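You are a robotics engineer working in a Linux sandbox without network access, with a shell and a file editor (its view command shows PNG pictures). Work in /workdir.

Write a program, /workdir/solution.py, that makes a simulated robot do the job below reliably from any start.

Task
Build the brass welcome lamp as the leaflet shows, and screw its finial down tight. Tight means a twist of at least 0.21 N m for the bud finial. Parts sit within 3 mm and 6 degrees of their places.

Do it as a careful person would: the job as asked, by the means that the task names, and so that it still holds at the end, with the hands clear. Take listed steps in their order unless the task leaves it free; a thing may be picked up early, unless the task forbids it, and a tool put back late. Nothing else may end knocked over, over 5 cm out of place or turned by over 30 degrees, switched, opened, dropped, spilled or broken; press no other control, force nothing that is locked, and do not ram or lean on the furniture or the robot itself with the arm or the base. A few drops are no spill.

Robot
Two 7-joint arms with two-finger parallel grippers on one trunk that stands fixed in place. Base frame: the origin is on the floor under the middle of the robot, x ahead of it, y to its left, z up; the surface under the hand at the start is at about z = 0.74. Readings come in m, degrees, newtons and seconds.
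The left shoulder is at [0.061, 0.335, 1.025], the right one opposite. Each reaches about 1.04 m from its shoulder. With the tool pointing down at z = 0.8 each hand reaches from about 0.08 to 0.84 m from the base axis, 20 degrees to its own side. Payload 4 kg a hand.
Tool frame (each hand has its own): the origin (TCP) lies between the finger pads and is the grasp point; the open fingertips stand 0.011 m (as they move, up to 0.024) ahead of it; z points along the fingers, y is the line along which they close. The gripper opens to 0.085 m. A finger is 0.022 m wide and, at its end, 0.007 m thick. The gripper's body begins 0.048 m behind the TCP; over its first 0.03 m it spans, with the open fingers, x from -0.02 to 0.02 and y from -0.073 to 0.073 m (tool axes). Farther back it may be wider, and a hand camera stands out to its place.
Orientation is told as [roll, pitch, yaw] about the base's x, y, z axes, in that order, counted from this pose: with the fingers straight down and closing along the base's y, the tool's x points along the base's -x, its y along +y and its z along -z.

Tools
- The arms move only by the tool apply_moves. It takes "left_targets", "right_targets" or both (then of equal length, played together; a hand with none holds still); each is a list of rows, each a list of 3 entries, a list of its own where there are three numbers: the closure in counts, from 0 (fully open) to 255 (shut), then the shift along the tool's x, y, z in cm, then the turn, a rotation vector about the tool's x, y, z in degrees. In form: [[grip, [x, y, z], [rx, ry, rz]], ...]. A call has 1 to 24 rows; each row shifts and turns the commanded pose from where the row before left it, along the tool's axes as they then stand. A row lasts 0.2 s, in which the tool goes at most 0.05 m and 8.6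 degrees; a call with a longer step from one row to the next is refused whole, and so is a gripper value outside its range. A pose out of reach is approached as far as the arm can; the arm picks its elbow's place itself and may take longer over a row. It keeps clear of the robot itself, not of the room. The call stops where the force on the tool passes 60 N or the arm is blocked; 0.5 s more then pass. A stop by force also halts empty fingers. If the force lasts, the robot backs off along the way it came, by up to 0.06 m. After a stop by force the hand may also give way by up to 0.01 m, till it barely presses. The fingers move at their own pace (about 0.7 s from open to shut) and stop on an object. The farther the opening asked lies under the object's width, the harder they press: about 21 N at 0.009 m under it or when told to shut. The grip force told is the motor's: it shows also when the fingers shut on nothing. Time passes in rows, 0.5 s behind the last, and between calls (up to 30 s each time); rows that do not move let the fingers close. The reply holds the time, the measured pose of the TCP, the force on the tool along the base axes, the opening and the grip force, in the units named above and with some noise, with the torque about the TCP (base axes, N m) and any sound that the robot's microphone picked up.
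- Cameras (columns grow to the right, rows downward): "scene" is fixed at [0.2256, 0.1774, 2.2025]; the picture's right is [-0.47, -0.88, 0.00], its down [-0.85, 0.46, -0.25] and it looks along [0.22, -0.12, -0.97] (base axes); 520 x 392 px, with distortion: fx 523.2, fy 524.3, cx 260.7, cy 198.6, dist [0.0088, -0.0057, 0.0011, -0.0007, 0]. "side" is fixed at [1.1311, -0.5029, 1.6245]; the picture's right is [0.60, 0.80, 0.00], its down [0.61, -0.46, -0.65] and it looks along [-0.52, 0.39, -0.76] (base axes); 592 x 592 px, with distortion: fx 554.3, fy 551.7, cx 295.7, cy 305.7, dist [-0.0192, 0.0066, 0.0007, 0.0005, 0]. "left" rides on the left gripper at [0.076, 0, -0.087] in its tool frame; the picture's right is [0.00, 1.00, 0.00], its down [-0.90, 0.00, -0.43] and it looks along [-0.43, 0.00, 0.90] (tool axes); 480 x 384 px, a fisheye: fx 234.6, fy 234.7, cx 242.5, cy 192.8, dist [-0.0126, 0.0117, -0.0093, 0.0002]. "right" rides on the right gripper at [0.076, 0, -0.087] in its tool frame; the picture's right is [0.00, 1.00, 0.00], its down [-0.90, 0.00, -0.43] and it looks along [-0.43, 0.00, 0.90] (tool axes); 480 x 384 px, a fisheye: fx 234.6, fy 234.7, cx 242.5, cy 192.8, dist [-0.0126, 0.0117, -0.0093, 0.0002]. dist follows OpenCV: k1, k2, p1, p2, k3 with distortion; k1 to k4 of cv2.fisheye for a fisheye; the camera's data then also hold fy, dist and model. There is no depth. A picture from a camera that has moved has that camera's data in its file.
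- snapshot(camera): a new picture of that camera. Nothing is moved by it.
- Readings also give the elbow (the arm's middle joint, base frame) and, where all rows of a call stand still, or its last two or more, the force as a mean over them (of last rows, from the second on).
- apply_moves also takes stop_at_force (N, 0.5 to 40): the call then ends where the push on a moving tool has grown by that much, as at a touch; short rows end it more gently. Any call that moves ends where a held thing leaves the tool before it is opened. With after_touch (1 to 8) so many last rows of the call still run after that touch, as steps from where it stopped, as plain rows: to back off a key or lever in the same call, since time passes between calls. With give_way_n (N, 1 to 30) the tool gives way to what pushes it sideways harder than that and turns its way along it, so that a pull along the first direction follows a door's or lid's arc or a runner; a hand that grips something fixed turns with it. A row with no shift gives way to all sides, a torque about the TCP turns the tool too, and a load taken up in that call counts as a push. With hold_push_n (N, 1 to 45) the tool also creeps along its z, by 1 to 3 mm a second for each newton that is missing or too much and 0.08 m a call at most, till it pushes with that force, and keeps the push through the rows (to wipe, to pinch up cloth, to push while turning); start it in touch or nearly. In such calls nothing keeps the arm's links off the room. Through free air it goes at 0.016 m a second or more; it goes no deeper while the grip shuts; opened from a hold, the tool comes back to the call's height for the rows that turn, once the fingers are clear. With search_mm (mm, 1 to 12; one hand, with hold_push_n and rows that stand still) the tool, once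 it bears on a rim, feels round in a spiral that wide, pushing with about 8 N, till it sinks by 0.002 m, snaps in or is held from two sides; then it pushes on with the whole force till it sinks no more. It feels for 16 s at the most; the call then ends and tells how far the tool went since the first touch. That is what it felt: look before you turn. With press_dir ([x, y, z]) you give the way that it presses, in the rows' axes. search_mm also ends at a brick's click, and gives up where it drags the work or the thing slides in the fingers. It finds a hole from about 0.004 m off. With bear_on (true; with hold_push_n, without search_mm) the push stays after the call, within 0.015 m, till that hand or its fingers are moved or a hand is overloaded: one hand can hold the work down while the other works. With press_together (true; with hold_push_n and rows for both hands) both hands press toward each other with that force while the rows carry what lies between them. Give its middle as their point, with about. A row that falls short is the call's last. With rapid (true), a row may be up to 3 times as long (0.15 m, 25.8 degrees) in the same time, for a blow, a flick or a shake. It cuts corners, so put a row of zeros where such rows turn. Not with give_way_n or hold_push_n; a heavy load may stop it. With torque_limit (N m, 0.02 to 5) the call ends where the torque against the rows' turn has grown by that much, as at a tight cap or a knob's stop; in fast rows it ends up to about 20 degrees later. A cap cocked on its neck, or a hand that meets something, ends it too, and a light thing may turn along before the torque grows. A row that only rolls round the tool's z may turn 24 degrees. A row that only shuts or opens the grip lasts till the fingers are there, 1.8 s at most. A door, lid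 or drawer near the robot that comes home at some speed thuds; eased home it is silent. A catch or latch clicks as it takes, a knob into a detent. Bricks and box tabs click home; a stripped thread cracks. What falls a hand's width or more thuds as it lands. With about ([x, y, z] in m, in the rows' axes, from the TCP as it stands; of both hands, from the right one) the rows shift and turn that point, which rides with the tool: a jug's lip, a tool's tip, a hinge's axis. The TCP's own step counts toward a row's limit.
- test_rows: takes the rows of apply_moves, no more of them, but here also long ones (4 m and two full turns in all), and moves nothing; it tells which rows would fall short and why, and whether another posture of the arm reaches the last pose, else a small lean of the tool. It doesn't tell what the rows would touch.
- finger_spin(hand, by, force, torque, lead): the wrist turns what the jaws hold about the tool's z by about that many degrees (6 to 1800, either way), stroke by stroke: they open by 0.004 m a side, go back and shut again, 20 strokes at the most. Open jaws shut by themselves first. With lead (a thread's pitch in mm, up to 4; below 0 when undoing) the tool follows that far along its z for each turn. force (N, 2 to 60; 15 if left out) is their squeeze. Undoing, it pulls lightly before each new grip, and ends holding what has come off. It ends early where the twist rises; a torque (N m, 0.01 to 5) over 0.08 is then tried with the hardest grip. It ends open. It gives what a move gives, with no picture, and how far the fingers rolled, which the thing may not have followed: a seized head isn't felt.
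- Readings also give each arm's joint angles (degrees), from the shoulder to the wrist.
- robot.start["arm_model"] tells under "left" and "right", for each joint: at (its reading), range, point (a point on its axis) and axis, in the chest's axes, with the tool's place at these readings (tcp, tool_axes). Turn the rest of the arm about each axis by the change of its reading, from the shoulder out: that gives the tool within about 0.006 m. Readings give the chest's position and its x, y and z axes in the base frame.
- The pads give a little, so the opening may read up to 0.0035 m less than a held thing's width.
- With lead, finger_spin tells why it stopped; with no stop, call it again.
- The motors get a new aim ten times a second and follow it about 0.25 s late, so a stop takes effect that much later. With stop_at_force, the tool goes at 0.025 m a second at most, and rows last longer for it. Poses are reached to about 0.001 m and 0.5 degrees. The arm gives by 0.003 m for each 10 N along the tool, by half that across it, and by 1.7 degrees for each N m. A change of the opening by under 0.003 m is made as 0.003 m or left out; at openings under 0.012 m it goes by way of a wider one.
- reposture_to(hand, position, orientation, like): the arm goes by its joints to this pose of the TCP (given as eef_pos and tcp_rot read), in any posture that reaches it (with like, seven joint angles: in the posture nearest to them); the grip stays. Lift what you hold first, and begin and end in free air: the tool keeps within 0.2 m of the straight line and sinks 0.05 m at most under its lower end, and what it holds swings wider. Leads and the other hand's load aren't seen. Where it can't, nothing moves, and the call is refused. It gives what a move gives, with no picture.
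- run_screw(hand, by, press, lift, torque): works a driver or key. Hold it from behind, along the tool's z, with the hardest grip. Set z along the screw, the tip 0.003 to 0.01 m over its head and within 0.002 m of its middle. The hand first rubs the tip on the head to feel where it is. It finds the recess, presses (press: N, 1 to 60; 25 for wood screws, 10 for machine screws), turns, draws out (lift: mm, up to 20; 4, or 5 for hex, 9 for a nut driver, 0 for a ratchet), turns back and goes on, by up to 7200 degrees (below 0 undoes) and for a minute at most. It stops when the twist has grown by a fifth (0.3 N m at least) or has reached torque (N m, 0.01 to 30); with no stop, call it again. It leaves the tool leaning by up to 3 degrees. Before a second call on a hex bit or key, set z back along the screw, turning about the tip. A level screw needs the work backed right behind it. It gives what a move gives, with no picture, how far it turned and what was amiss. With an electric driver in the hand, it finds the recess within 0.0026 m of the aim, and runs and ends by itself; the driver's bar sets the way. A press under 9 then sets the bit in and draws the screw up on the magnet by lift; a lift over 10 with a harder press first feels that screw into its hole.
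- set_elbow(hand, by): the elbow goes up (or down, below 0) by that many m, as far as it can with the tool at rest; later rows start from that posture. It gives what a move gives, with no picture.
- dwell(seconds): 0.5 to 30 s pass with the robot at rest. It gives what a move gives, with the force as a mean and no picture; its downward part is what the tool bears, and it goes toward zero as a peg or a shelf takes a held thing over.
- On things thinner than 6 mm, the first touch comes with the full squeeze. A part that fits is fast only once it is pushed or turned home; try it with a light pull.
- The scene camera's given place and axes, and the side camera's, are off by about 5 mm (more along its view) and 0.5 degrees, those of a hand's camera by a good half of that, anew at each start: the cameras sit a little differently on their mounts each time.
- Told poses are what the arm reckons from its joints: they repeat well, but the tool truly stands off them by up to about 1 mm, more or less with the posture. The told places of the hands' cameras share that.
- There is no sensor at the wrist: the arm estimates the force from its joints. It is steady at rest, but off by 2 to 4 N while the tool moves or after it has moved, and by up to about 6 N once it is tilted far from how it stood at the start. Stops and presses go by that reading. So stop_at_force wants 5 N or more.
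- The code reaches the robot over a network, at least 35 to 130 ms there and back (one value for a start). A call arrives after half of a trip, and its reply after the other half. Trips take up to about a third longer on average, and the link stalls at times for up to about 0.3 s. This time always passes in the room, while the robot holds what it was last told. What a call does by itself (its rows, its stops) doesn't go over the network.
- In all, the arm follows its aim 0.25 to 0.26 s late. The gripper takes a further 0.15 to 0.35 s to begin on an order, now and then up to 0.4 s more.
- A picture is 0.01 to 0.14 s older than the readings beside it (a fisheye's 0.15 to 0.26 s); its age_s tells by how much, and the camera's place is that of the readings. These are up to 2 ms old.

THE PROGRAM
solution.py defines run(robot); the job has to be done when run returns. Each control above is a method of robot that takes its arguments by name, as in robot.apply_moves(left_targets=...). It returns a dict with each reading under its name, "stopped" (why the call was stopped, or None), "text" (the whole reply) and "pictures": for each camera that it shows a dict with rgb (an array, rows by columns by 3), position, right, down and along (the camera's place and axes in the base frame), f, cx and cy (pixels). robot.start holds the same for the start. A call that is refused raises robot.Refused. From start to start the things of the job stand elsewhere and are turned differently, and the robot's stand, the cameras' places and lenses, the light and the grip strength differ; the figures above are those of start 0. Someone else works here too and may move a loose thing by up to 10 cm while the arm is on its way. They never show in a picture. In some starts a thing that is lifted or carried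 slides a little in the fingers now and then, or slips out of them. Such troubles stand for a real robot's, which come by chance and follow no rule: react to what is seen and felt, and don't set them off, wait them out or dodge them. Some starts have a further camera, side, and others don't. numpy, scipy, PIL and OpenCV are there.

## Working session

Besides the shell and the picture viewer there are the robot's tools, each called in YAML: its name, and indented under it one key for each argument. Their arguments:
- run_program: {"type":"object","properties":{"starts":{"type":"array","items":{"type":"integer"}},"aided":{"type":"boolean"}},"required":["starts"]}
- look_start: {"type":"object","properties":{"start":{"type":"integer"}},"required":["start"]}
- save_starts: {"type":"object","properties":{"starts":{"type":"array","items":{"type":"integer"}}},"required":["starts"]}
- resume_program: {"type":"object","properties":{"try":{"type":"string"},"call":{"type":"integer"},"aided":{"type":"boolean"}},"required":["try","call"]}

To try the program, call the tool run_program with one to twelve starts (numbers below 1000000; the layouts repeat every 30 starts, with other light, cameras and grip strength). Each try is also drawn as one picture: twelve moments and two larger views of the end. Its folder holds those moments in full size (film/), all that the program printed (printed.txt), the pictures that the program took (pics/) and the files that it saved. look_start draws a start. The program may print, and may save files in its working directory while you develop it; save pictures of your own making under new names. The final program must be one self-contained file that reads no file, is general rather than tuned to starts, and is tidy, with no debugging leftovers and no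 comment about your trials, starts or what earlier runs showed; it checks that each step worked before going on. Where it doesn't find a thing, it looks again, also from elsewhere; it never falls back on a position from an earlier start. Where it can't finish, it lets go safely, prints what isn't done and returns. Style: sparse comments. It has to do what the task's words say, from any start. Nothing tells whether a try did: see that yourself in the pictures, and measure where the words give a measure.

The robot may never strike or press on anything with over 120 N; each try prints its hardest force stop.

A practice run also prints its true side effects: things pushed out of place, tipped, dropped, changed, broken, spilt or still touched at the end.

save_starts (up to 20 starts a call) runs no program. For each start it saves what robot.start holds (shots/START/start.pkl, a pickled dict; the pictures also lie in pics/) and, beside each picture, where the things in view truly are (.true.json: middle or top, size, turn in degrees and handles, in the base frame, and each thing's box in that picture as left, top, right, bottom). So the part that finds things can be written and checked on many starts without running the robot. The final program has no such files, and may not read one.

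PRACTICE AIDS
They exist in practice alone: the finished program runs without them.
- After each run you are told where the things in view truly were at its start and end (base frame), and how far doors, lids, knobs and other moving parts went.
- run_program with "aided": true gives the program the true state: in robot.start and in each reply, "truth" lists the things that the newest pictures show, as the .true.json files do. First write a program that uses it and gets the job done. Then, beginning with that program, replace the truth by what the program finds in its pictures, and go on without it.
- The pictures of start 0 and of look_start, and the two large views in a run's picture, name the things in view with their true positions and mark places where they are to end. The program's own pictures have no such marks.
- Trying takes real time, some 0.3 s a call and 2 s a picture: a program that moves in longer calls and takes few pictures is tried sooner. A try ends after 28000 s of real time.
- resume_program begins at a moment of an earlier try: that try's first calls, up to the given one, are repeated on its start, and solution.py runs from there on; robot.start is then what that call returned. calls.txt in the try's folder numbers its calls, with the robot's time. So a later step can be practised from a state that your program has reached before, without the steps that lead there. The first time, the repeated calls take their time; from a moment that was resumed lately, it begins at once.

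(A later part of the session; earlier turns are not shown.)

```bash
cd /workdir && cat src/e_hand.py src/f_plan.py
```

```text
# ---------------------------------------------------------------- moving a hand

DOWN = np.diag([-1.0, 1, -1, 1])
UPPER_ARM, FOREARM, WRIST = 420.8, 314.3, 309.5
MID_RANGE = np.array([0, 0, 0, 81.2, 0, 61, 0])
HALF_RANGE = np.array([95, 180, 1, 57.7, 120, 49, 158])
LEVERS = np.array([13, 13, 0, 10, 5.5, 5.5, 5])


class Setback(Exception):
    """A step went wrong in a way that a fresh look may mend."""


def tilt_of(tool):
    return angle_between(tool[:3, 2], -Z)


def above(pose, height):
    return shift(height * Z) @ pose


class Hand:
    def __init__(self, robot, name):
        self.robot, self.name, self.readings = robot, name, robot.start
        self.side = 1 if name == 'left' else -1
        self.shoulder = np.array(robot.start['chest position']) * 1000 + [60, 330 * self.side, 0]
        self.home = shift(380, 480 * self.side, 1110) @ turn(Z, 180) @ DOWN
        self.camera = Camera(robot.start['pictures'][name], self.pose)
        self.asked, self.held, self.grip, self.way_out = self.opening, None, None, None

    def reading(self, name):
        return self.readings[f'{self.name}_{name}']

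    @property
    def pose(self):
        roll, pitch, yaw = self.reading('tcp_rot')
        return shift(np.array(self.reading('eef_pos')) * 1000) @ turn(Z, yaw) @ turn(Y, pitch) @ turn(X, roll) @ DOWN

    @property
    def opening(self):
        return min(self.reading('width') * 1000, FULL_OPENING)

    def posture(self, tool):
        """The joint angles for that pose with the elbow up."""
        way = tool[:3, 3] - WRIST * tool[:3, 2] - self.shoulder
        azimuth, span = heading(way), min(max(math.sqrt(way @ way), 110), 735)
        lean = math.degrees(math.atan2(math.hypot(way[0], way[1]), way[2])
                            - math.acos((UPPER_ARM ** 2 + span ** 2 - FOREARM ** 2) / (2 * UPPER_ARM * span)))
        bend = math.degrees(math.acos((span ** 2 - UPPER_ARM ** 2 - FOREARM ** 2) / (2 * UPPER_ARM * FOREARM)))
        wrist = (turn(Y, -lean - bend) @ turn(Z, -azimuth) @ tool)[:3, :3]
        flex = math.degrees(math.acos(min(wrist[2, 2], 1)))
        return np.array([azimuth, lean, 0, bend, heading(wrist[:2, 2]), flex, heading((wrist[2, 0], -wrist[2, 1]))])

    def tool_at(self, angles):
        azimuth, lean, _, bend, twist, flex, roll = angles
        elbow = shift(self.shoulder) @ turn(Z, azimuth) @ turn(Y, lean) @ shift(UPPER_ARM * Z) @ turn(Y, bend)
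        return elbow @ shift(FOREARM * Z) @ turn(Z, twist) @ turn(Y, flex) @ turn(Z, roll - 180) @ shift(WRIST * Z)

    def strain(self, tool):
        """About 0 in the middle of the joints' ranges, 1 and more near their ends, infinite beyond."""
        if length(tool[:3, 3] - WRIST * tool[:3, 2] - self.shoulder) > 721:
            return math.inf
        angles = self.posture(tool)
        if (np.abs(angles - MID_RANGE) > HALF_RANGE).any():
            return math.inf
        return (((angles - MID_RANGE) / (0.95 * HALF_RANGE)) ** 4).sum()

    def reaches(self, poses):
        return all(self.strain(pose) < math.inf for pose in poses)

    def forearm(self, tool):
        """Points along the forearm, in the tool frame."""
        twist, flex, roll = self.posture(tool)[4:]
        way = (turn(Z, 180 - roll) @ turn(Y, -flex))[:3, 2]
        return -WRIST * Z - np.outer((50, 120, 190), way)

    def call(self, control, /, **arguments):
        try:
            self.readings = getattr(self.robot, control)(**arguments)
        except self.robot.Refused as reason:
            raise Setback(f'a move was refused: {reason}') from None
        note_call(self, control, arguments)  #DEV
        stopped = self.readings['stopped']
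        if self.held and (self.opening < self.grip.width - 5.5 or 'left the tool' in (stopped or '')):
            self.held = None
            raise Setback(f'the {self.name} hand lost what it held')
        return stopped

    def row(self, start, end):
        step = inverse(start) @ end
        count = round(255 * (1 - np.clip(self.asked / FULL_OPENING, 0, 1)))
        return [count, (step[:3, 3] / 10).tolist(), rotation_of(step).tolist()]

    def send(self, poses, **options):
        poses = [self.pose, *poses]
        rows = [self.row(start, end) for start, end in zip(poses, poses[1:])]
        for first in range(0, len(rows), 24):
            stopped = self.call('apply_moves', **{f'{self.name}_targets': rows[first:first + 24]}, **options)
            if stopped:
                return stopped
        return None

    def follow(self, poses):
        stopped = self.send(poses)
        if not stopped and 5 < length(self.pose[:3, 3] - poses[-1][:3, 3]) < 30:
            stopped = self.send(between(self.pose, poses[-1], 8.0))
        if stopped or length(self.pose[:3, 3] - poses[-1][:3, 3]) > 10:
            raise Setback(f'the {self.name} hand did not get through: {stopped}')

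    def move(self, goal, step=25.0):
        self.follow(between(self.pose, goal, step))

    def settle(self, goal, tolerance=0.35):
        for _ in range(4):
            error = step_between(self.pose, goal, np.zeros(3))
            if length(error[:3]) < tolerance and length(error[3:]) < 0.4:
                break
            self.move(goal, 10.0)

    def come_down(self, goal):
        """Stops just over the goal, in steps that each make good the last one's error."""
        for height, step in ((9, 10.0), (6.5, 3.0), (4.5, 3.0), (2.5, 3.0)):
            self.move(above(goal, height), step)

    def feel(self, goal, force, step):
        """Moves till the goal or a touch, and tells whether there was a touch."""
        return bool(self.send(between(self.pose, goal, step), stop_at_force=force))

    def set_opening(self, opening):
        self.asked = opening
        self.send([self.pose])

    def spin(self, angle, torque):
        """Screws what lies between the fingers down by that angle, and tells whether the twist stopped it."""
        stopped = self.call('finger_spin', hand=self.name, by=angle, force=20, torque=torque, lead=PITCH)
        self.asked = self.opening
        return 'twist' in (stopped or '')

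    def let_go(self):
        self.held = None
        if self.grip:
            self.set_opening(max(self.grip.opening, self.opening))
        self.grip = None

    def back_out(self):
        """Goes straight to the pose from which the hand came into a tight place."""
        if self.way_out is not None:
            self.move(self.way_out, 8.0 if self.held else 12.0)
        self.way_out = None

    def view(self, rgb, tool):
        return View(rgb, self.camera, tool, gripper(self.opening + 1.5 * bool(self.held)), self.held)

    def look(self):
        self.send([self.pose])
        rgb = np.asarray(self.robot.snapshot(camera=self.name)['pictures'][self.name]['rgb'])
        CALLS[0] += 1  #DEV
        view = self.view(rgb, self.pose)
        note_view(view)  #DEV
        return view

    def straighten(self):
        """Brings the arm home in the posture that the plans assume."""
        angles = self.posture(self.home) * [-self.side, 1, 1, 1, self.side, 1, self.side]
        self.call('reposture_to', hand=self.name, position=(self.home[:3, 3] / 1000).tolist(),
                  orientation=[0, 0, 180], like=angles.tolist())

    def as_thing(self):
        return Thing(gripper(self.opening), self.pose)


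# ---------------------------------------------------------------- keeping clear

FAR = 14.0
CRUISE = TABLE + 110


def table_clearance(tool, opening):
    shape = gripper(opening)
    return (carry(tool, shape.corners)[..., 2].min(1) - shape.room).min() - TABLE


class Obstacles:
    def __init__(self, things):
        self.skins = [carry(thing.pose, thing.shape.skin) for thing in things]
        self.centres = np.array([thing.centre for thing in things]).reshape(-1, 3)
        self.radii = np.array([thing.shape.radius for thing in things])

    def clearance(self, hand, tool, opening, held=None):
        """How far the hand, its forearm and what it holds stay from the things, up to FAR."""
        shape, forearm = gripper(opening), hand.forearm(tool)
        lows, highs = np.r_[shape.lows, forearm - 50], np.r_[shape.highs, forearm + 50]
        room, least = np.r_[shape.room, 5, 5, 5], FAR
        centres = uncarry(tool, self.centres)
        near = box_distance(centres[:, None], lows, highs) - self.radii[:, None] - room < FAR
        for index in np.flatnonzero(near.any(1)):
            boxes, points = near[index], uncarry(tool, self.skins[index])
            points = points[((points > lows[boxes].min(0) - 20) & (points < highs[boxes].max(0) + 20)).all(1)]
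            if len(points):
                least = min(least, (box_distance(points[:, None], lows[boxes], highs[boxes]) - room[boxes]).min())
        if held:
            for index in np.flatnonzero(length(centres - held.centre) - self.radii < held.shape.radius + FAR):
                least = min(least, held.distance(uncarry(tool, self.skins[index])).min())
        return least

    def allow(self, hand, poses, margin):
        """Whether the hand can go through these poses without unwinding its wrist or coming too near."""
        if not hand.reaches(poses) or np.abs(np.diff([*map(hand.posture, poses)], axis=0)).max(initial=0) > 60:
            return False
        return all(self.clearance(hand, pose, hand.opening, hand.held) >= margin for pose in poses)


def lifted(hand, tool, level):
    """The pose raised to that level, and drawn toward the shoulder if it is then out of reach."""
    tool = above(tool, max(level - tool[2, 3], 0))
    inward = unit((hand.shoulder - tool[:3, 3]) * [1, 1, 0])
    return next((pose for pose in (shift(inward * far) @ tool for far in range(0, 200, 20))
                 if hand.strain(pose) < 2.2), tool)


def route(hand, goal, obstacles):
    """Poses that lead the hand to the goal, as low and as direct as the things allow, or None."""
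    start = hand.pose
    if not hand.reaches([goal]):
        return None

    def leg(first, last, margin):
        for winding in (0, 1) if margin > 8 else (0,):
            poses = between(first, last, 25.0 if hand.held else 35.0, winding)
            if obstacles.allow(hand, [first, *poses], margin):
                return poses
        return None

    margins = [min(obstacles.clearance(hand, pose, hand.opening, hand.held) - 1.5, 10) for pose in (start, goal)]
    lowest = max(min(start[2, 3], goal[2, 3]), CRUISE)
    for level in sorted({lowest, *(level for level in (930, 990, 1050, 1110) if level > lowest)}):
        stops, poses = [start, lifted(hand, start, level), lifted(hand, goal, level), goal], []
        for first, last, margin in zip(stops, stops[1:], (margins[0], 10, margins[1])):
            part = leg(first, last, margin)
            if part is None:
                break
            poses += part
        else:
            return poses

    def free(pose):
        far = [length(pose[:3, 3] - end[:3, 3]) for end in (start, goal)]
        margin = min(10, margins[0] + 0.08 * far[0], margins[1] + 0.08 * far[1])
        floor = min(CRUISE, start[2, 3] + 0.3 * far[0], goal[2, 3] + 0.3 * far[1]) - 2
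        inside = pose[2, 3] > floor and pose[0, 3] > 280 and tilt_of(pose) < 70
        return inside and obstacles.clearance(hand, pose, hand.opening, hand.held) >= margin

    return wander(hand, start, goal, free)


def wander(hand, start, goal, free):
    """A way of free poses, found by growing a tree of random steps from each end till the two meet."""

    def leg(first, last):
        count = int(np.abs(last - first) @ LEVERS / 20) + 1
        poses = [hand.tool_at(angles) for angles in np.linspace(first, last, count + 1)[1:]]
        return poses if all(free(pose) for phase in (2, 0, 1, 3) for pose in poses[phase::4]) else None

    random = np.random.default_rng(0)
    trees = [[(hand.posture(pose), [pose])] for pose in (start, goal)]
    for attempt in range(800):
        tree, far_tree = trees[attempt % 2], trees[1 - attempt % 2]
        angles, poses = tree[int(len(tree) * random.random() ** 2)]
        aim = nudged(poses[-1], random.normal((0, 0, 35, 0, 0, 0), (45, 45, 35, 12, 12, 15)), poses[-1][:3, 3])
        step = hand.reaches([aim]) and leg(angles, hand.posture(aim))
        if step:
            tree.append((hand.posture(aim), poses + step))
            far_angles, far_poses = min(far_tree, key=lambda node: np.abs(node[0] - tree[-1][0]) @ LEVERS)
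            link = leg(tree[-1][0], far_angles)
            if link:
                poses = poses + step + link + far_poses[-2::-1]
                poses = poses[::-1] if attempt % 2 else poses
                return poses[2:-1:2] + [goal]
    return None

# ---------------------------------------------------------------- grips and plans

Grip = collections.namedtuple('Grip', 'pose width opening cost')
Plan = collections.namedtuple('Plan', 'hand part grip way')
SPINS = [turn(Z, angle) for angle in range(0, 360, 15)]
PITCHES = (0, 20, -20, -32, -40, 45, -45)
HOVER = 60.0
STEEPEST = 53.0


def pinches(width, point, depth, pitches=PITCHES, corner=False, spare=14.0, frame=np.eye(4), cost=0.0):
    """Grips that put the point that far behind the fingertips, or with corner near the pads' lowest corner."""
    grips = []
    for pitch in pitches:
        on_pad = -9 * corner * np.clip(pitch / 25, -1, 1), 0, tip_depth(width) - depth
        pose = frame @ shift(point) @ turn(Y, pitch) @ DOWN @ inverse(shift(on_pad))
        grips.append(Grip(pose, width, min(width + spare, FULL_OPENING), cost + (wrap(pitch, 90 if abs(pitch) > 70 else 360) / 55) ** 2))
    return grips


def all_round(*families):
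    return [grip._replace(pose=spin @ grip.pose) for grips in families for grip in grips for spin in SPINS]


def either_way(*families):
    return [grip._replace(pose=grip.pose @ turn(Z, roll)) for grips in families for grip in grips for roll in (0, 180)]


UNDERNEATH = turn(X, 180)
SIDEWAYS = (90, -90, 135, -135)
GRIPS = {
    FOOT: all_round(pinches(8, 62 * Z, 12, (-40, -48), spare=28)),
    BELL: all_round(pinches(29.4, 33 * Z, 7)),
    LARGE_DISH: all_round(pinches(26, 9 * Z, 2.5, corner=True)),
    BALL: all_round(pinches(38, 20 * Z, 8)),
    HUB: all_round(pinches(78, 6 * Z, 2.5, corner=True)),
    CAP: all_round(pinches(63, 4.5 * Z, 2.5, corner=True, spare=10)),
    SPOOL: all_round(pinches(28, 43.6 * Z, 7)),
    SMALL_DISH: all_round(pinches(26, 11 * Z, 2.5, corner=True, spare=10)),
    FINIAL: all_round(pinches(32, 17.5 * Z, 7, (0,))),
    CUP: all_round(pinches(38, 21 * Z, 6)),
    ARM: either_way(pinches(ARM_WIDTH, (16, 0, 20), 3, (0, 16, 30), spare=13),
                    pinches(ARM_WIDTH, (25, 0, 27), 7, (-16, 0, 16, 30, 44), spare=13, cost=0.4)),
}
SPARE_GRIPS = {
    BELL: all_round(pinches(45, -5 * Z, 5, (0, 45, -45, 90, -90), frame=UNDERNEATH)),
    BALL: all_round(pinches(38, 20 * Z, 8, (90, -90))),
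    SPOOL: all_round(pinches(28, 43.6 * Z, 5, (90, -90))),
    FINIAL: all_round(pinches(32, 17.5 * Z, 7, (42, -42, 47, -47, *SIDEWAYS))),
    CUP: all_round(pinches(38, 21 * Z, 5, (*SIDEWAYS, 180))),
    ARM: either_way(*(pinches(width, point, depth, range(-64, 49, 16), spare=10, cost=0.5) for width, point, depth in (
        (ARM_WIDTH, (22, 0, 24), 4), (ARM_WIDTH, (36, 0, 28), 5), (22, (PEG_AT, 0, 26), 4)))),
}
TENON_GRIPS = either_way(*(pinches(TENON_HEIGHT, (-3, -side * TENON_HEIGHT / 2, 0), 3.4, (6,), frame=turn(X, -side * 90))
                           for side in (-1, 1)))


class Passage:
    """Rates the straight way on which a hand comes to a pose to grip or to let go."""

    def __init__(self, things, own, distance, margin, slack=0.0):
        self.things, self.own = Obstacles(things), Obstacles(own)
        self.distance, self.margin, self.slack, self.known = distance, margin, slack, {}

    def remembered(self, rate, hand, tool, way, *more):
        key = rate.__name__, hand.name, (tool.round(2) + 0.0).tobytes(), way[2] == 1, *more
            self.known[key] = rate(hand, tool, way, *more)

    def strain(self, hand, tool, way):
        if tilt_of(tool) > STEEPEST + 3 * self.slack:
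            return math.inf
        return max(hand.strain(tool), hand.strain(shift(way * self.distance) @ tool))

    def tightness(self, hand, tool, way, width, opening):
        poses = [shift(way * far) @ tool for far in np.linspace(0, self.distance, int(self.distance / 18) + 2)]
        if table_clearance(tool, width) < 0.4 - self.slack / 2 or not hand.reaches(poses):
            return math.inf
        least, own = self.things.clearance(hand, tool, width), 4.0
        for pose in poses:
            least = min(least, self.things.clearance(hand, pose, opening))
            own = min(own, self.own.clearance(hand, pose, opening))
            if min(least - self.margin, own - 0.4) < -self.slack:
                return math.inf
        return 2 * (1 - least / FAR) ** 3 + 1.5 * (1 - own / 4) ** 2


def cheapest(options):
    """Each option is a choice and the passages that it takes; they are looked at closely only while they can win."""
    rated = [(cost + sum(passage.remembered(passage.strain, *where[:3]) for passage, *where in passages),
              choice, passages) for cost, choice, passages in options]
    least, best = math.inf, None
    for cost, choice, passages in sorted(rated, key=lambda entry: entry[0]):
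        if cost >= least:
            break
        for passage, *where in passages:
            if cost < least:
                cost += passage.remembered(passage.tightness, *where)
        if cost < least:
            least, best = cost, choice
    return least, best


def all_grips(shape):
    return GRIPS[shape] + SPARE_GRIPS.get(shape, [])


def ways_to_take(hands, part, grips, passage):
    for hand in hands:
        for grip in grips:
            tool = part.pose @ grip.pose
            for cost, way in ((0.0, Z), (1.5, -tool[:3, 2])):
                if passage.remembered(passage.strain, hand, tool, way) < math.inf:
                    yield grip.cost + cost, Plan(hand, part, grip, way), [(passage, hand, tool, way, *grip[1:3])]


def ways_to_carry(hands, part, grips, taking, goals, leaving):
    for cost, plan, passages in ways_to_take(hands, part, grips, taking):
        for goal in goals:
            tool = goal @ plan.grip.pose
            if leaving.remembered(leaving.strain, plan.hand, tool, Z) < math.inf:
                yield cost, plan, passages + [(leaving, plan.hand, tool, Z, *plan.grip[1:3])]


def hands_apart(first, second):
    """Whether two hands can come to these grips on one part, and leave them, without touching."""
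    backs = [shift(-far * Z) for far in (0, 15, 30)]
    pairs = [(first.pose, second.pose @ back) for back in backs] + [(first.pose @ back, second.pose) for back in backs]
    return all(gripper(second.opening).distance(carry(inverse(b) @ a, gripper(first.opening).skin)).min() > 5
               for a, b in pairs)


def ways_to_meet(giver, given, taker, grips, passage):
    """Poses in the air at which the taker, coming from its own side, can grip what the giver holds."""
    for grip in filter(functools.partial(hands_apart, given), grips):
        first, second = given.pose[:3, 2], grip.pose[:3, 2]
        up, left, axes = -unit(first + second), unit(second - first) * giver.side, np.eye(4)
        axes[:3, :3] = np.cross(left, up), left, up
        for x, y, z, yaw in itertools.product((420, 500, 580), (-240, -120, 0, 120, 240), (110, 190, 270), (-25, 0, 25)):
            pose = shift(x, y, TABLE + z) @ turn(Z, yaw) @ axes
            passages = [(passage, hand, pose @ each.pose, -(pose @ each.pose)[:3, 2], *each[1:3])
                        for hand, each in ((giver, given), (taker, grip))]
            yield grip.cost + z / 200, (pose, grip), passages
```

```bash
cd /workdir && ls runs | tail -12; grep -v '^ \.' runs/025_start0/log.txt | grep -n -A14 'ADD small' | cut -c1-200; grep -v '^ \.' runs/025_start10/log.txt | grep -A14 'ADD small' | cut -c1-200; sed -n 95,175p src/b_shapes.py
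```

```text
020_start5
020_start6
021_start5
022_start5
023_start5
024_start5
025_start0
025_start10
025_start11
025_start7
025_start8
025_start9
237:ADD small dish [679.4 340.1 749.7] left [26.  36.   0.1] cost 0.30 way [0. 0. 1.]
238-fit 147 confirm small dish score 0.76 at [679.9 339.5 739.7] moved [ 0.5 -0.6 -0.1  0.  -0.   1.5] doubt [0.26, 0.24, 0.37]
239-fit 148 confirm small dish score 0.75 at [679.9 339.3 739.5] moved [-0.  -0.2 -0.2 -0.   0.  -0.1] doubt [0.19, 0.18, 0.35]
240-fit 149 check_hold small dish score 0.74 at [-11.4   0.1  33. ] moved [-0.5  0.2  0.7  0.1 -1.3 -0.2] doubt [0.4, 0.28, 1.13]
241-fit 150 check_hold small dish score 0.71 at [-11.1   0.   32.5] moved [-0.1  0.2  0.2  0.  -0.3 -0.1] doubt [0.26, 0.28, 0.5]
242-fit 151 check_hold small dish score 0.74 at [-11.4   0.1  33. ] moved [-0.  0.  0.  0. -0. -0.] doubt [0.26, 0.27, 0.49]
243-fit 152 aim large dish score 0.91 at [581.7 -10.5 803.4] moved [-0.2  0.  -0.   0.   0.   0.1] doubt [0.28, 0.26, 0.29]
244-fit 153 aim foot score 0.47 at [580.8 -11.  740.1] moved [-1.5  0.  -0.   0.  -0.   0. ] doubt [0.32, 0.42, 0.3]
245-fit 154 check_hold small dish score 0.63 at [-11.4   0.1  33.3] moved [ 0.   0.   0.4 -0.   0.8 -0.1] doubt [0.27, 0.17, 0.67]
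246-fit 155 check_hold small dish score 0.63 at [-11.5   0.1  33. ] moved [-0.   0.   0.1 -0.   0.1 -0.1] doubt [0.21, 0.17, 0.41]
247-fit 156 check_hold small dish score 0.63 at [-11.5   0.1  33.1] moved [-0.  -0.   0.1 -0.   0.1 -0. ] doubt [0.21, 0.17, 0.41]
248-peck -0.2 0 off line [ 0.2 -0.3 -7.7]
249-seated [-0.3  0.4 -2.2]
250-fit 157 add small dish score 0.68 at [581.1 -10.7 944.9] moved [ 0.2  0.3 -0.8  0.2 -0.4  3.7] doubt [0.23, 0.3, 0.73]
251-PLACED small dish [ 0.2  0.2 -0.8  0.2 -0.4  3.7]
ADD small dish [814.5 318.  749.8] left [26.  36.   0.1] cost 0.28 way [0. 0. 1.]
fit 162 confirm small dish score 0.78 at [815.3 317.8 739.8] moved [ 0.9 -0.1 -0.2  0.  -0.   0.9] doubt [0.24, 0.24, 0.37]
fit 163 confirm small dish score 0.77 at [815.2 317.8 739.5] moved [-0.2 -0.  -0.3  0.  -0.  -0.1] doubt [0.17, 0.18, 0.33]
fit 164 check_hold small dish score 0.76 at [-11.5   0.1  32.6] moved [-0.5 -0.1  0.8 -0.2 -0.4  0.1] doubt [0.35, 0.25, 0.68]
fit 165 check_hold small dish score 0.73 at [-11.2   0.1  32.1] moved [-0.2 -0.1  0.3 -0.  -0.2  0.1] doubt [0.26, 0.26, 0.46]
fit 166 check_hold small dish score 0.76 at [-11.5   0.1  32.6] moved [-0.  0.  0. -0. -0.  0.] doubt [0.26, 0.25, 0.44]
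fit 167 aim large dish score 0.91 at [ 486.8 -127.1  803.6] moved [ 0.1 -0.3  0.  -0.  -0.   0.1] doubt [0.27, 0.25, 0.29]
fit 168 aim foot score 0.51 at [ 485.9 -127.4  740.2] moved [ 0.1 -1.   0.  -0.  -0.  -0. ] doubt [0.32, 0.33, 0.29]
fit 169 check_hold small dish score 0.71 at [-11.5   0.1  32.6] moved [-0.  -0.  -0.   0.1 -0.   0.1] doubt [0.22, 0.15, 0.4]
fit 170 check_hold small dish score 0.72 at [-11.5   0.1  32.6] moved [-0.  -0.  -0.   0.   0.   0.1] doubt [0.19, 0.15, 0.32]
fit 171 check_hold small dish score 0.71 at [-11.5   0.1  32.6] moved [ 0. -0. -0.  0. -0. -0.] doubt [0.19, 0.15, 0.32]
peck -0.2 0 off line [ 0.8  0.6 -7.3]
seated [ 0.5 -0.  -1.6]
fit 172 add small dish score 0.72 at [ 486.8 -127.3  944.8] moved [ 0.9  0.2 -1.  -0.1 -0.4 -5.8] doubt [0.23, 0.26, 0.71]
PLACED small dish [ 0.8  0.2 -1.  -0.1 -0.4 -5.8]
        edges, pieces = np.repeat(edges, pieces, 0), np.repeat(pieces, pieces)
        points = edges[:, 0] + share * (edges[:, 1] - edges[:, 0])
        bare = self.distance(points) > -0.3
        self.points, self.faces = points[bare], edges[bare, 2:]
        self.along = ((edges[:, 1] - edges[:, 0]) / pieces[:, None])[bare]
        self.sharp = np.einsum('ni,ni->n', self.faces[:, 0], self.faces[:, 1]) < 0.55
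        self.brass = (np.hypot(*self.points[:, :2].T) > BORE + 0.5) | (period == 360)
        self.low, self.high = self.points.min(0), self.points.max(0)
        self.centre = (self.low + self.high) / 2
        self.radius = length(self.points - self.centre).max()
        self.skin = self.sample_skin(max(3.0, self.radius / 35))
        self.rests = [self.lying(turn(Y, pitch) @ turn(X, roll)) for roll, pitch in rests]

    def distance(self, points):
        return np.min([solid.distance(points) for solid in self.solids], 0)

    def sample_skin(self, spacing):
        grid = lattice(self.low, self.high, spacing)
        points = np.concatenate([self.points, grid[np.abs(self.distance(grid) + 0.7) < 1.0]])
        return points[np.unique(np.floor(points / spacing), axis=0, return_index=True)[1]]

    def lying(self, tilt):
        """The pose with that tilt whose lowest point is at height 0 and whose centre is over the origin."""
        centre = carry(tilt, self.centre)
        return shift(-centre[0], -centre[1], -carry(tilt, self.points)[:, 2].min()) @ tilt


def sleeve(profile, lobes=0):
    return Turned([(BORE, 0), *profile, (BORE, profile[-1][1])], lobes)


def slot_rims():
    corners = [(SLOT_AT + a * SLOT_LENGTH / 2, b * SLOT_WIDTH / 2, HUB_DECK)
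               for a, b in ((-1, -1), (1, -1), (1, 1), (-1, 1))]
    rims = [carry(turn(Z, angle), corners) for angle in range(0, 360, 60)]
    return [(a, b, Z, unit(np.cross(Z, b - a))) for rim in rims for a, b in zip(rim, np.roll(rim, -1, 0))]


AXIS = 0.01
BORE = 4.5
ROD_RADIUS, ROD_TOP, PITCH, FOOT_DECK = 4.0, 236.0, 1.0, 28.0
HUB_DECK, SLOT_AT, SLOT_LENGTH, SLOT_WIDTH = 17.5, 26.5, 15.0, 7.6
TENON_HEIGHT, TENON_DEPTH, ARM_WIDTH = 20.6, 13.5, 6.6
PEG_AT, PAD_TOP = 62.2, 28.0
FLIPPED = ((0, 0), (0, 180))

FOOT = Shape('foot', [
    Turned([(AXIS, 0), (65.7, 0), (65.7, 4.8), (58.5, 7.9), (57.5, 15), (25, 22.7), (25, FOOT_DECK), (AXIS, FOOT_DECK)]),
    Turned([(AXIS, 20), (ROD_RADIUS, 20), (ROD_RADIUS, ROD_TOP - 1), (3, ROD_TOP), (AXIS, ROD_TOP)])])
BELL = Shape('bell sleeve', [sleeve([(22.5, 0), (22.8, 8.4), (16.6, 14.5), (11.6, 27.2), (14.6, 31), (14.8, 35)])],
             FLIPPED + ((0, 107),))
LARGE_DISH = Shape('large dish', [sleeve([(13, 0), (47, 0.8), (60, 4.3), (70.5, 11.2, 2.9), (68.9, 11.5, 2.9), (58, 7),
                                          (44, 3.5), (13, 3), (13, 18)], 16)], FLIPPED, 22.5)
BALL = Shape('ball sleeve', [sleeve([(13, 0), (13, 4), (10.1, 6), (19.2, 13.6), (19.2, 26.4), (10.1, 34), (13, 36),
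                                     (13, 40)])], ((0, 0), (0, 90)))
HUB = Shape('hub', [sleeve([(37, 0), (37, 2), (39, 7), (39, 14), (37.7, HUB_DECK), (13.8, HUB_DECK), (13.8, 25)])],
            FLIPPED + ((0, 90),), 60, slot_rims())
CAP = Shape('hub cap', [sleeve([(31.3, 0), (31.5, 7.6), (17.5, 10.8), (13.8, 14)])], FLIPPED)
SPOOL = Shape('spool sleeve', [sleeve([(14, 0), (14, 4), (9, 7.2), (9, 19.4), (11.7, 21), (11.7, 24.6), (9, 26.2),
                                       (9, 38.4), (14, 41.6), (14, 45.6)])], ((0, 0), (0, 90)))
SMALL_DISH = Shape('small dish', [sleeve([(13, 0), (31, 1.5), (40.5, 7), (44.3, 14.6, 2.1), (43, 14.8, 2.1), (38, 9),
                                          (28, 4.5), (13, 3.5), (13, 19.7)], 6)], FLIPPED, 60)
FINIAL = Shape('finial', [Turned([(4, 0), (14, 0), (14, 3.2), (10.8, 3.4), (16.1, 12), (15.8, 22.8), (4, 37.5),
                                  (0.7, 48), (AXIS, 48), (AXIS, 14), (4, 14)])], ((0, 0), (0, 90), (0, 127)))
CUP = Shape('oil cup', [Turned([(3.7, 0), (10.8, 0), (10.8, 2.5), (7.8, 5.5), (8.5, 9.8), (18, 15.4), (19.4, 26),
                                (17.7, 26), (16.5, 17), (8, 14), (AXIS, 14), (AXIS, 11), (3.7, 11)])],
            FLIPPED + ((0, 60),))
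ARM = Shape('arm', [
    Slab([(-6.8, 0), (6.8, 0), (6.8, TENON_DEPTH), (12.6, TENON_DEPTH), (26.4, 21.6), (31.6, 23.4), (58, 17.9),
          (58, 26), (39, 32), (29.4, 33.3), (25.9, 31.8), (13, 20.6), (-6.8, 20.6)], ARM_WIDTH),
    Turned([(AXIS, 16.3), (5.5, 16.5), (10.2, 23), (11, PAD_TOP), (2.6, PAD_TOP), (2.4, 36), (1.5, 37), (AXIS, 37)],
           x=PEG_AT)], ((0, 16), (90, -6), (-90, -6)), 360)
RACK = Shape('rack', [Slab([(-50, 0), (50, 0), (50, 6), (44, 6), (44, 23), (28, 24), (28, 6), (-16.5, 6), (-16.5, 20),
                            (-50, 20)], 240)], period=360)
LEAFLET = Shape('leaflet', [Slab([(0, 0), (190, 0), (165, 258), (157, 258)], 424)], period=360)
PAD = [(-11, -40), (11, -40), (11, 7), (9.8, 9.7), (7, 10.9), (-7, 10.9), (-9.8, 9.7), (-11, 7)]
PAD_BACK = [(-7.5, -40), (7.5, -40), (7.5, 2), (-7.5, 2)]
FINGERS = Shape('open fingers', [Slab(corners, width, side * y) for side in (-1, 1)
                                 for corners, width, y in ((PAD, 6.6, 45.95), (PAD_BACK, 10, 50.8))])
KIT = {FOOT: 1, BELL: 1, LARGE_DISH: 1, BALL: 1, HUB: 1, ARM: 6, CAP: 1, SPOOL: 1, SMALL_DISH: 1, FINIAL: 1, CUP: 6}
```

```bash
cd /workdir && grep -n -A42 'fit 171 ' runs/025_start10/log.txt | cut -c1-210; python3 dump.py 025_start10 171:01 172 173
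```

```text
870:fit 171 check_hold small dish score 0.71 at [-11.5   0.1  32.6] moved [ 0. -0. -0.  0. -0. -0.] doubt [0.19, 0.15, 0.32]
871- .774 l appl 7  t1061 [ 486.4 -127.2 1020.1] F [-1.3  0.8 -2.5] w25.2 M [-0.15, -0.28, 0.13]   
872- .775 l appl 2  t1062 [ 484.8 -127.4 1016.6] F [-0.6  0.6 -2.4] w25.2 M [-0.15, -0.11, 0.17]   
873- .776 l appl 1  t1063 [ 484.3 -126.8 1015.3] F [-0.6  0.4 -1.5] w25.2 M [-0.09, -0.1, 0.14]   
874- .777 l appl 1  t1064 [ 485.6 -127.1 1013.8] F [-2.1  0.4 -2.1] w25.2 M [-0.06, -0.32, 0.17]   
875- .778 l appl 16 {'stop_at_force': 5} t1068 [ 486.  -126.5 1003.5] F [-1.2  1.1 -2.1] w25.2 M [-0.13, -0.15, 0.22]   
876-peck -0.2 0 off line [ 0.8  0.6 -7.3]
877- .779 l appl 4 {'stop_at_force': 9} t1069 [ 485.1 -127.7  984.4] F [ 0.6  0.3 -1.7] w24.7 M [-0.04, -0.09, 0.17]   
878- .780 l appl 10 {'stop_at_force': 6} t1072 [ 485.7 -127.1  978.8] F [-1.1  0.9 -0.5] w24.7 M [-0.25, -0.25, 0.11]   
879-seated [ 0.5 -0.  -1.6]
880- .781 l appl 1  t1073 [ 485.7 -127.1  978.8] F [-0.9  1.  -0.4] w36.4 M [-0.25, -0.27, 0.1]   
881- .782 l appl 5  t1075 [ 485.5 -126.6 1018.8] F [-0.6  0.2 -2. ] w36.4 M [0.05, -0.25, 0.07]   
882- .783 l appl 1  t1076 [ 485.4 -126.6 1018. ] F [-0.5  0.1 -2. ] w36.4 M [0.06, -0.23, 0.07]   
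883- .785 l appl 2  t1077 [ 485.4 -127.1 1041.4] F [ 0.3  0.4 -2.5] w36.4 M [-0.05, -0.09, -0.06]   
884- .786 l appl 1  t1078 [ 485.4 -127.  1040.8] F [ 0.3  0.5 -2.7] w36.4 M [-0.06, -0.09, -0.07]   
885-fit 172 add small dish score 0.72 at [ 486.8 -127.3  944.8] moved [ 0.9  0.2 -1.  -0.1 -0.4 -5.8] doubt [0.23, 0.26, 0.71]
886-PLACED small dish [ 0.8  0.2 -1.  -0.1 -0.4 -5.8]
887- .788 l appl 1  t1079 [ 486.1 -127.3 1040.4] F [ 0.5  0.9 -1.4] w36.4 M [-0.08, 0.06, 0.01]   
888- .789 l appl 21 {'stop_at_force': 6} t1084 [ 486.9 -127.3  979.6] F [-1.5  0.6  1.8] w36.4 M [-0.1, -0.27, 0.13]   
889- .790 l appl 1  t1086 [ 486.9 -127.2  979.6] F [-0.7  1.1  1.9] w24.7 M [-0.11, -0.18, 0.14]   
890- .791 l appl 4  t1087 [ 486.2 -127.2  981.9] F [ 1.2 -1.8 -2.6] w24.7 M [0.0, -0.31, 0.11]   
891- .792 l appl 6 {'stop_at_force': 6} t1089 [ 486.  -127.2  979.7] F [ 2.1 -1.3 -0.3] w24.7 M [0.05, -0.29, 0.13]   
892-seated [ 0.6 -0.1 -0.7]
893- .793 l appl 1  t1090 [ 484.5 -126.8  978.5] F [-0.1 -0.5 -0.1] w36.4 M [0.07, -0.18, 0.15]   
894- .794 l appl 5  t1092 [ 484.4 -127.  1018.5] F [-1.4  0.4 -1.6] w36.4 M [-0.08, -0.43, 0.0]   
895- .795 l appl 1  t1093 [ 484.4 -127.  1018.5] F [-1.4  0.2 -1.6] w36.4 M [-0.04, -0.43, 0.02]   
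896- .797 l appl 2  t1094 [ 484.8 -127.1 1041. ] F [-1.5  0.3 -1.3] w36.4 M [-0.04, -0.3, 0.08]   
897- .798 l appl 1  t1095 [ 484.9 -126.9 1040.7] F [-1.4  0.2 -1.2] w36.4 M [-0.04, -0.28, 0.09]   
898-fit 173 add small dish score 0.73 at [ 485.5 -127.2  944.3] moved [-1.4  0.1 -0.5  0.1 -0.   0.6] doubt [0.22, 0.25, 0.68]
899-RESEATED small dish [-0.5  0.3 -1.5 -0.  -0.5 -5.2]
900- .800 l appl 1  t1096 [ 484.  -127.3 1040.8] F [-0.4  1.4 -2.1] w36.4 M [-0.22, -0.17, 0.1]   
901- .801 l appl 21 {'stop_at_force': 6} t1101 [ 486.  -127.7  978.2] F [0.2 0.5 0.8] w36.4 M [-0.05, 0.08, 0.09]   
902- .802 l appl 1  t1103 [ 486.  -126.8  978.4] F [0.1 0.  0.7] w25.2 M [-0.1, 0.04, 0.11]   
903- .803 l appl 3  t1104 [ 486.1 -127.4  980.8] F [ 3.2 -0.3 -2.1] w24.7 M [-0.1, -0.14, 0.05]   
904- .804 l appl 5 {'stop_at_force': 6} t1106 [ 486.  -127.3  979.3] F [ 3.5 -0.2  0.1] w24.7 M [-0.04, -0.04, 0.03]   
905-seated [ 0.6 -0.2 -1.1]
906- .805 l appl 1  t1107 [ 484.4 -127.3  979.2] F [ 0.4  1.7 -0.7] w36.4 M [-0.25, -0.04, -0.06]   
907- .806 l appl 5  t1110 [ 484.3 -127.1 1019.5] F [ 0.1  0.  -3.7] w36.4 M [-0.06, -0.37, 0.02]   
908- .807 l appl 1  t1116 [ 484.3 -127.1 1019.1] F [ 0.   0.  -3.8] w36.4 M [-0.07, -0.39, 0.03]   
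909- .809 l appl 2  t1129 [ 484.3 -127.2 1040.8] F [-0.2  1.5 -1.2] w36.4 M [-0.19, -0.26, 0.03]   
910- .810 l appl 1  t1147 [ 484.2 -127.1 1040.6] F [-0.4  1.5 -1.2] w36.4 M [-0.2, -0.29, 0.05]   
911-fit 174 add small dish score 0.75 at [ 485.5 -126.8  944.1] moved [ 0.1  0.3 -0.2  0.1  0.  -0.5] doubt [0.22, 0.25, 0.68]
912-RESEATED small dish [-0.4  0.6 -1.7  0.1 -0.4 -5.7]
```

View /workdir/v/d.png

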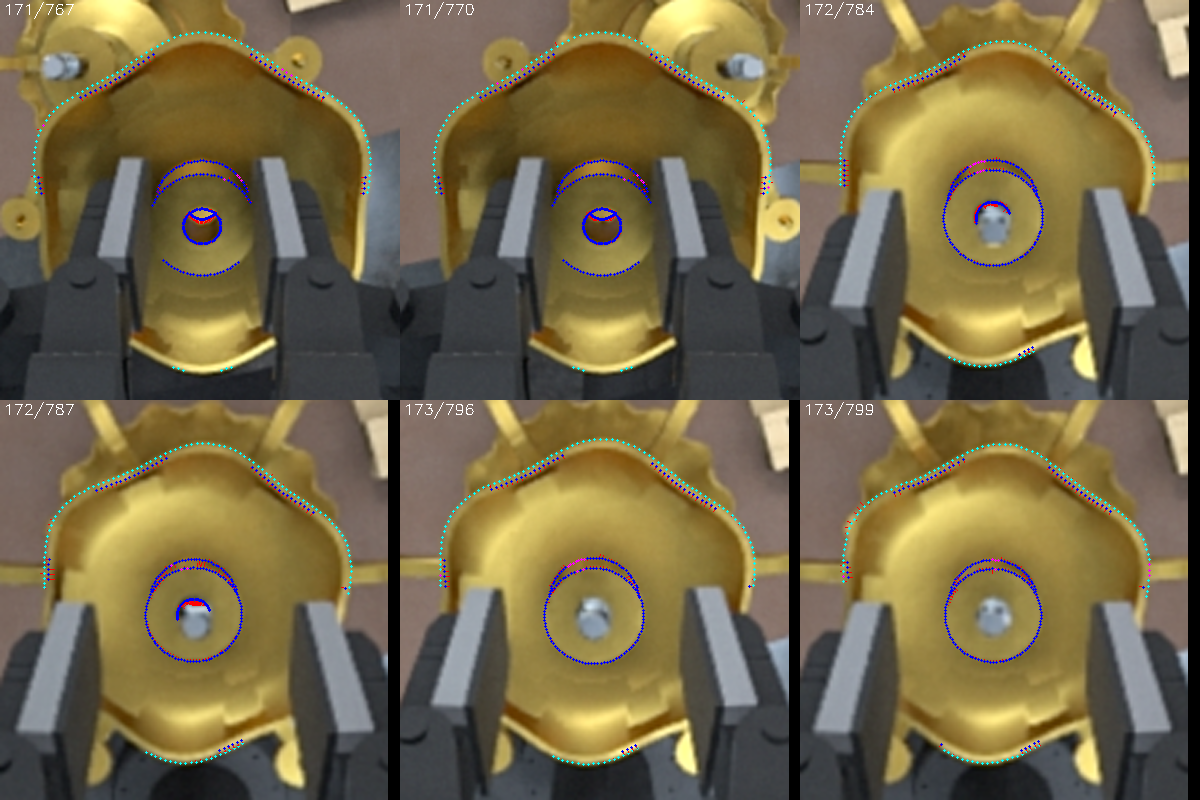

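```bash
cd /workdir && grep -E 'PLACED (small|large)|RESEATED' runs/02[0-5]*/log.txt runs/01[89]*/log.txt | sed 's/runs.//; s/.log.txt//' | cut -c1-120; grep -n -B8 -A30 'PLACED small' runs/025_start0/log.txt | cut -c1-190 | head -50
```

```text
020_start2:PLACED large dish [ 0.   0.2  0.6  0.3  0.2 -0.1]
020_start2:PLACED small dish [ 0.8  0.7 -0.6  0.1 -0.3 -0.6]
020_start3:PLACED large dish [ 0.2 -0.4  0.5 -0.2  0.  -0.1]
020_start3:PLACED small dish [ 0.   0.1 -0.8 -0.2 -0.2 -0.7]
020_start4:PLACED large dish [ 0.3 -0.1  0.2 -0.3  0.  -0.4]
020_start5:PLACED large dish [ 0.  -0.1  0.2  0.2  0.   0.3]
020_start5:PLACED small dish [ 0.6 -0.1 -1.   0.1 -0.2  0.8]
020_start6:PLACED large dish [-0.4 -0.  -0.1  0.4  0.1 -0.5]
025_start0:PLACED large dish [ 0.   0.2  0.3  0.3  0.  -0.2]
025_start0:PLACED small dish [ 0.2  0.2 -0.8  0.2 -0.4  3.7]
025_start0:RESEATED small dish [ 0.7  0.2 -1.3  0.2 -0.5  4.7]
025_start0:RESEATED small dish [-0.1 -0.4 -1.5  0.2 -0.5  4.6]
025_start10:PLACED large dish [ 0.3  0.2  0.4  0.3  0.1 -0.3]
025_start10:PLACED small dish [ 0.8  0.2 -1.  -0.1 -0.4 -5.8]
025_start10:RESEATED small dish [-0.5  0.3 -1.5 -0.  -0.5 -5.2]
025_start10:RESEATED small dish [-0.4  0.6 -1.7  0.1 -0.4 -5.7]
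025_start11:PLACED large dish [ 0.  -0.1  0.   0.2  0.  -0.1]
025_start7:PLACED large dish [-0.1  0.4  0.5  0.5 -0.   6.4]
025_start7:PLACED small dish [ 0.4 -0.1 -0.8 -0.4 -0.2 -0.2]
025_start8:PLACED large dish [-0.9  0.1  0.4  0.6  0.2 -0.1]
025_start9:PLACED large dish [-0.2  0.2  0.3  0.4 -0.  -0.2]
025_start9:PLACED small dish [-0.2 -0.1 -0.6 -0.1 -0.1 -0.2]
953- .900 l appl 11 {'stop_at_force': 6} t1509 [579.1 -10.8 978.5] F [-0.8 -0.6  2.4] w24.8 M [0.21, -0.02, 0.09] q [-48  36  12  72  11  59 -56] [-42  36   0  72  20  60 -62]  
954-seated [-0.3  0.4 -2.2]
955- .901 l appl 1  t1510 [579.1 -11.  977.6] F [-0.5  0.   1.9] w36.5 M [0.11, 0.21, 0.13] q [-48  36  12  72  11  59 -56] [-42  36   0  72  20  60 -62]  
956- .902 l appl 5  t1512 [ 579.5  -11.3 1017.9] F [ 0.  -0.3 -2.6] w36.5 M [0.12, 0.02, -0.06] q [-48  35  12  67  11  65 -54] [-42  35   0  67  19  66 -59]  
957- .903 l appl 1  t1513 [ 579.3  -11.4 1017.3] F [ 0.1 -0.1 -2.4] w36.5 M [0.09, 0.0, -0.07] q [-48  35  12  67  11  65 -54] [-42  35   0  67  19  66 -59]  
958- .905 l appl 2  t1515 [ 578.8  -10.8 1041.6] F [-0.2 -0.7 -1.8] w36.5 M [-0.01, 0.1, 0.02] q [-48  34  12  64  10  69 -53] [-42  34   0  64  18  70 -58]  
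959- .906 l appl 1  t1516 [ 579.   -10.9 1041.3] F [-0.3 -0.3 -1.3] w36.5 M [-0.06, 0.04, -0.02] q [-48  34  12  64  10  69 -53] [-42  34   0  64  18  70 -58]  
960-fit 157 add small dish score 0.68 at [581.1 -10.7 944.9] moved [ 0.2  0.3 -0.8  0.2 -0.4  3.7] doubt [0.23, 0.3, 0.73]
961:PLACED small dish [ 0.2  0.2 -0.8  0.2 -0.4  3.7]
962- .908 l appl 1  t1517 [ 579.2  -11.2 1041.1] F [-0.5 -0.7  0. ] w36.5 M [0.03, 0.09, 0.07] q [-49  35  13  62  10  71 -57] [-42  35   0  62  19  72 -62]  
963- .909 l appl 21 {'stop_at_force': 6} t1522 [579.9 -11.7 980.2] F [0.8 0.5 1.7] w36.5 M [-0.22, 0.28, -0.02] q [-49  37  13  70  11  61 -59] [-42  37   0  70  20  63 -65]  
964- .910 l appl 1  t1524 [579.8 -11.7 980. ] F [0.6 0.7 1.4] w24.8 M [-0.2, 0.29, -0.02] q [-49  37  13  70  11  61 -59] [-42  37   0  70  20  63 -65]  
965- .911 l appl 2  t1525 [579.9 -10.8 981.5] F [-0.4 -0.7 -1.1] w24.8 M [-0.05, 0.14, -0.05]   
966- .912 l appl 5 {'stop_at_force': 6} t1527 [580.2 -10.9 979.9] F [-1.2 -0.4  2.4] w24.8 M [0.05, 0.03, 0.17] q [-48  36  12  72  11  60 -55] [-42  36   0  71  19  61 -61]  
967-seated [ 0.6  0.3 -0.8]
968- .913 l appl 1  t1528 [580.  -10.9 978.8] F [-1.5 -0.9  0.8] w36.5 M [0.05, -0.07, 0.13] q [-48  36  12  72  11  60 -56] [-42  36   0  71  19  61 -61]  
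969- .914 l appl 5  t1530 [ 579.5  -11.1 1019.7] F [-1.1  0.7 -1. ] w36.5 M [-0.06, -0.07, -0.07]   
970- .915 l appl 1  t1531 [ 579.3  -11.2 1019.3] F [-1.   0.8 -1.1] w36.5 M [-0.08, -0.07, -0.06]   
971- .917 l appl 2  t1532 [ 579.6  -10.  1041.6] F [ 0.3  0.3 -1.5] w36.5 M [-0.03, 0.12, -0.19]   
972- .918 l appl 1  t1534 [ 579.7  -10.2 1040.8] F [ 0.2  0.2 -1.5] w36.5 M [-0.03, 0.11, -0.19]   
973-fit 158 add small dish score 0.73 at [581.7 -10.7 944.4] moved [ 0.6  0.  -0.5 -0.  -0.1  0.9] doubt [0.22, 0.28, 0.71]
974-RESEATED small dish [ 0.7  0.2 -1.3  0.2 -0.5  4.7]
975- .920 l appl 1  t1535 [ 581.   -11.5 1042.1] F [-0.9  0.5 -2.2] w36.5 M [-0.05, -0.06, -0.25] q [-48  36  13  62  10  71 -58] [-42  35   0  61  19  72 -63]  
976- .921 l appl 21 {'stop_at_force': 6} t1540 [580.6 -11.4 978.1] F [ 0.3 -0.1  0.7] w36.5 M [-0.03, 0.24, 0.17] q [-49  38  14  70  11  61 -60] [-42  37   0  70  21  63 -67]  
977- .922 l appl 1  t1541 [580.5 -11.3 978.4] F [0.3 0.2 0.9] w25.3 M [0.01, 0.23, 0.16] q [-49  38  14  70  11  61 -60] [-42  37   0  70  21  63 -67]  
978- .923 l appl 3  t1543 [579.8 -11.3 981.4] F [ 0.3  0.  -3. ] w24.8 M [-0.03, -0.03, -0.03]   
979- .924 l appl 5 {'stop_at_force': 6} t1544 [579.9 -11.6 978.6] F [-1.2  0.7 -0.9] w24.8 M [-0.13, -0.13, -0.03]   
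980-seated [ 0.3 -0.4 -2.1]
981- .925 l appl 1  t1546 [579.9 -11.6 978.7] F [-1.2  0.7 -0.4] w36.5 M [-0.16, -0.1, -0.04]   
982- .926 l appl 5  t1548 [ 579.6  -11.5 1019.2] F [-0.2 -0.1 -3.3] w36.5 M [-0.02, -0.13, -0.17]   
983- .927 l appl 1  t1549 [ 579.5  -11.7 1018.5] F [-0.1  0.1 -3.3] w36.5 M [-0.02, -0.11, -0.17]   
984- .929 l appl 2  t1550 [ 579.8  -10.8 1040.9] F [-0.8 -1.2 -2.4] w36.5 M [0.23, -0.08, -0.01]   
985- .930 l appl 1  t1551 [ 579.8  -10.8 1040.9] F [-0.9 -1.1 -2.4] w36.5 M [0.2, -0.11, -0.02]   
986-fit 159 add small dish score 0.71 at [580.9 -11.3 944.2] moved [-0.8 -0.6 -0.2  0.   0.1 -0.1] doubt [0.22, 0.28, 0.71]
987-RESEATED small dish [-0.1 -0.4 -1.5  0.2 -0.5  4.6]
988-STEP finial call 931 cpu 227 clock 1831
989-SET ASIDE finial [ 444.8 -106.4  756. ] to [434.8 131.2] left (32, 46.0, 0.5831404958677686) can_add
990- .932 l appl 10  t1555 [ 442.1 -111.7  827.5] F [ 1.3 -2.5 -1.9] w36.5 M [0.52, 0.14, 0.27] q [ -84   71   41   55    6   81 -112] [ -69   67    0   54   41   88 -131]  
991- .933 l appl 1  t1556 [ 441.6 -111.7  827.3] F [ 1.4 -1.9 -2.1] w46.5 M [0.51, 0.18, 0.29] q [ -84   70   41   55    6   80 -112] [ -69   66    0   54   41   88 -130]  
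```

```bash
cd /workdir && cat build.py; grep -n 'STEP small\|STEP finial' runs/025_start10/log.txt; sed -n 1,102p src/a_geometry.py | grep -A8 'def between\|def step_between'
```

```text
import glob,sys,re
final='final' in sys.argv
out=''
for f in sorted(glob.glob('/workdir/src/*.py')):
    s=open(f).read()
    if final:
        if s.startswith('#DEVFILE'): continue
        s=''.join(l.replace('#FINAL ','') for l in s.splitlines(True) if '#DEV' not in l)
    out+=s+('' if s.endswith('\n\n') else '\n')
for extra in sys.argv[1:]:
    if extra.endswith('.py'): out+=open(extra).read()
if 'resume' in sys.argv:
    import pickle,base64,zlib
    run,call=sys.argv[sys.argv.index('resume')+1:][:2]; call=int(call)
    st=pickle.load(open(f'/workdir/runs/{run}/states.pkl','rb'))[call]
    out=out.replace('    job = Job(robot)\n','    job = restore(robot, STATE, %d)\n'%call)
    out+='\nimport base64, zlib\nSTATE = pickle.loads(zlib.decompress(base64.b64decode(%r)))\n'%base64.b64encode(zlib.compress(pickle.dumps(st)))
out=re.sub(r'\n{4,}','\n\n\n',out).rstrip()+'\n'
open('/workdir/solution.py','w').write(out); compile(out,'solution.py','exec'); print(len(out.splitlines()),'lines')
835:STEP small dish call 742 cpu 78 clock 1120
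913:STEP finial call 811 cpu 140 clock 1588
949:STEP finial call 842 cpu 140 clock 1624
def step_between(old, new, centre):
    return np.r_[carry(new, centre) - carry(old, centre), rotation_of(new @ inverse(old))]


def box_distance(points, low, high):
    gap = np.maximum(low - points, points - high)
    return length(np.maximum(gap, 0)) + np.minimum(gap.max(-1), 0)


--
def between(start, end, step=25.0, winding=0):
    """Poses on the straight way to the end; the turn is split into a tilt and a twist about the vertical."""
    axes, change = shift(-start[:3, 3]) @ start, end @ inverse(start)
    _, _, z, w = Rotation.from_matrix(change[:3, :3]).as_quat()
    twist = wrap(2 * math.degrees(math.atan2(z, w)))
    tilt = rotation_of(turn(Z, -twist) @ change)
    twist -= math.copysign(360, twist) * winding
    way = end[:3, 3] - start[:3, 3]
    count = math.ceil(max(length(way) / step, math.hypot(twist, length(tilt)) / min(8.0, step), 0.1))
```

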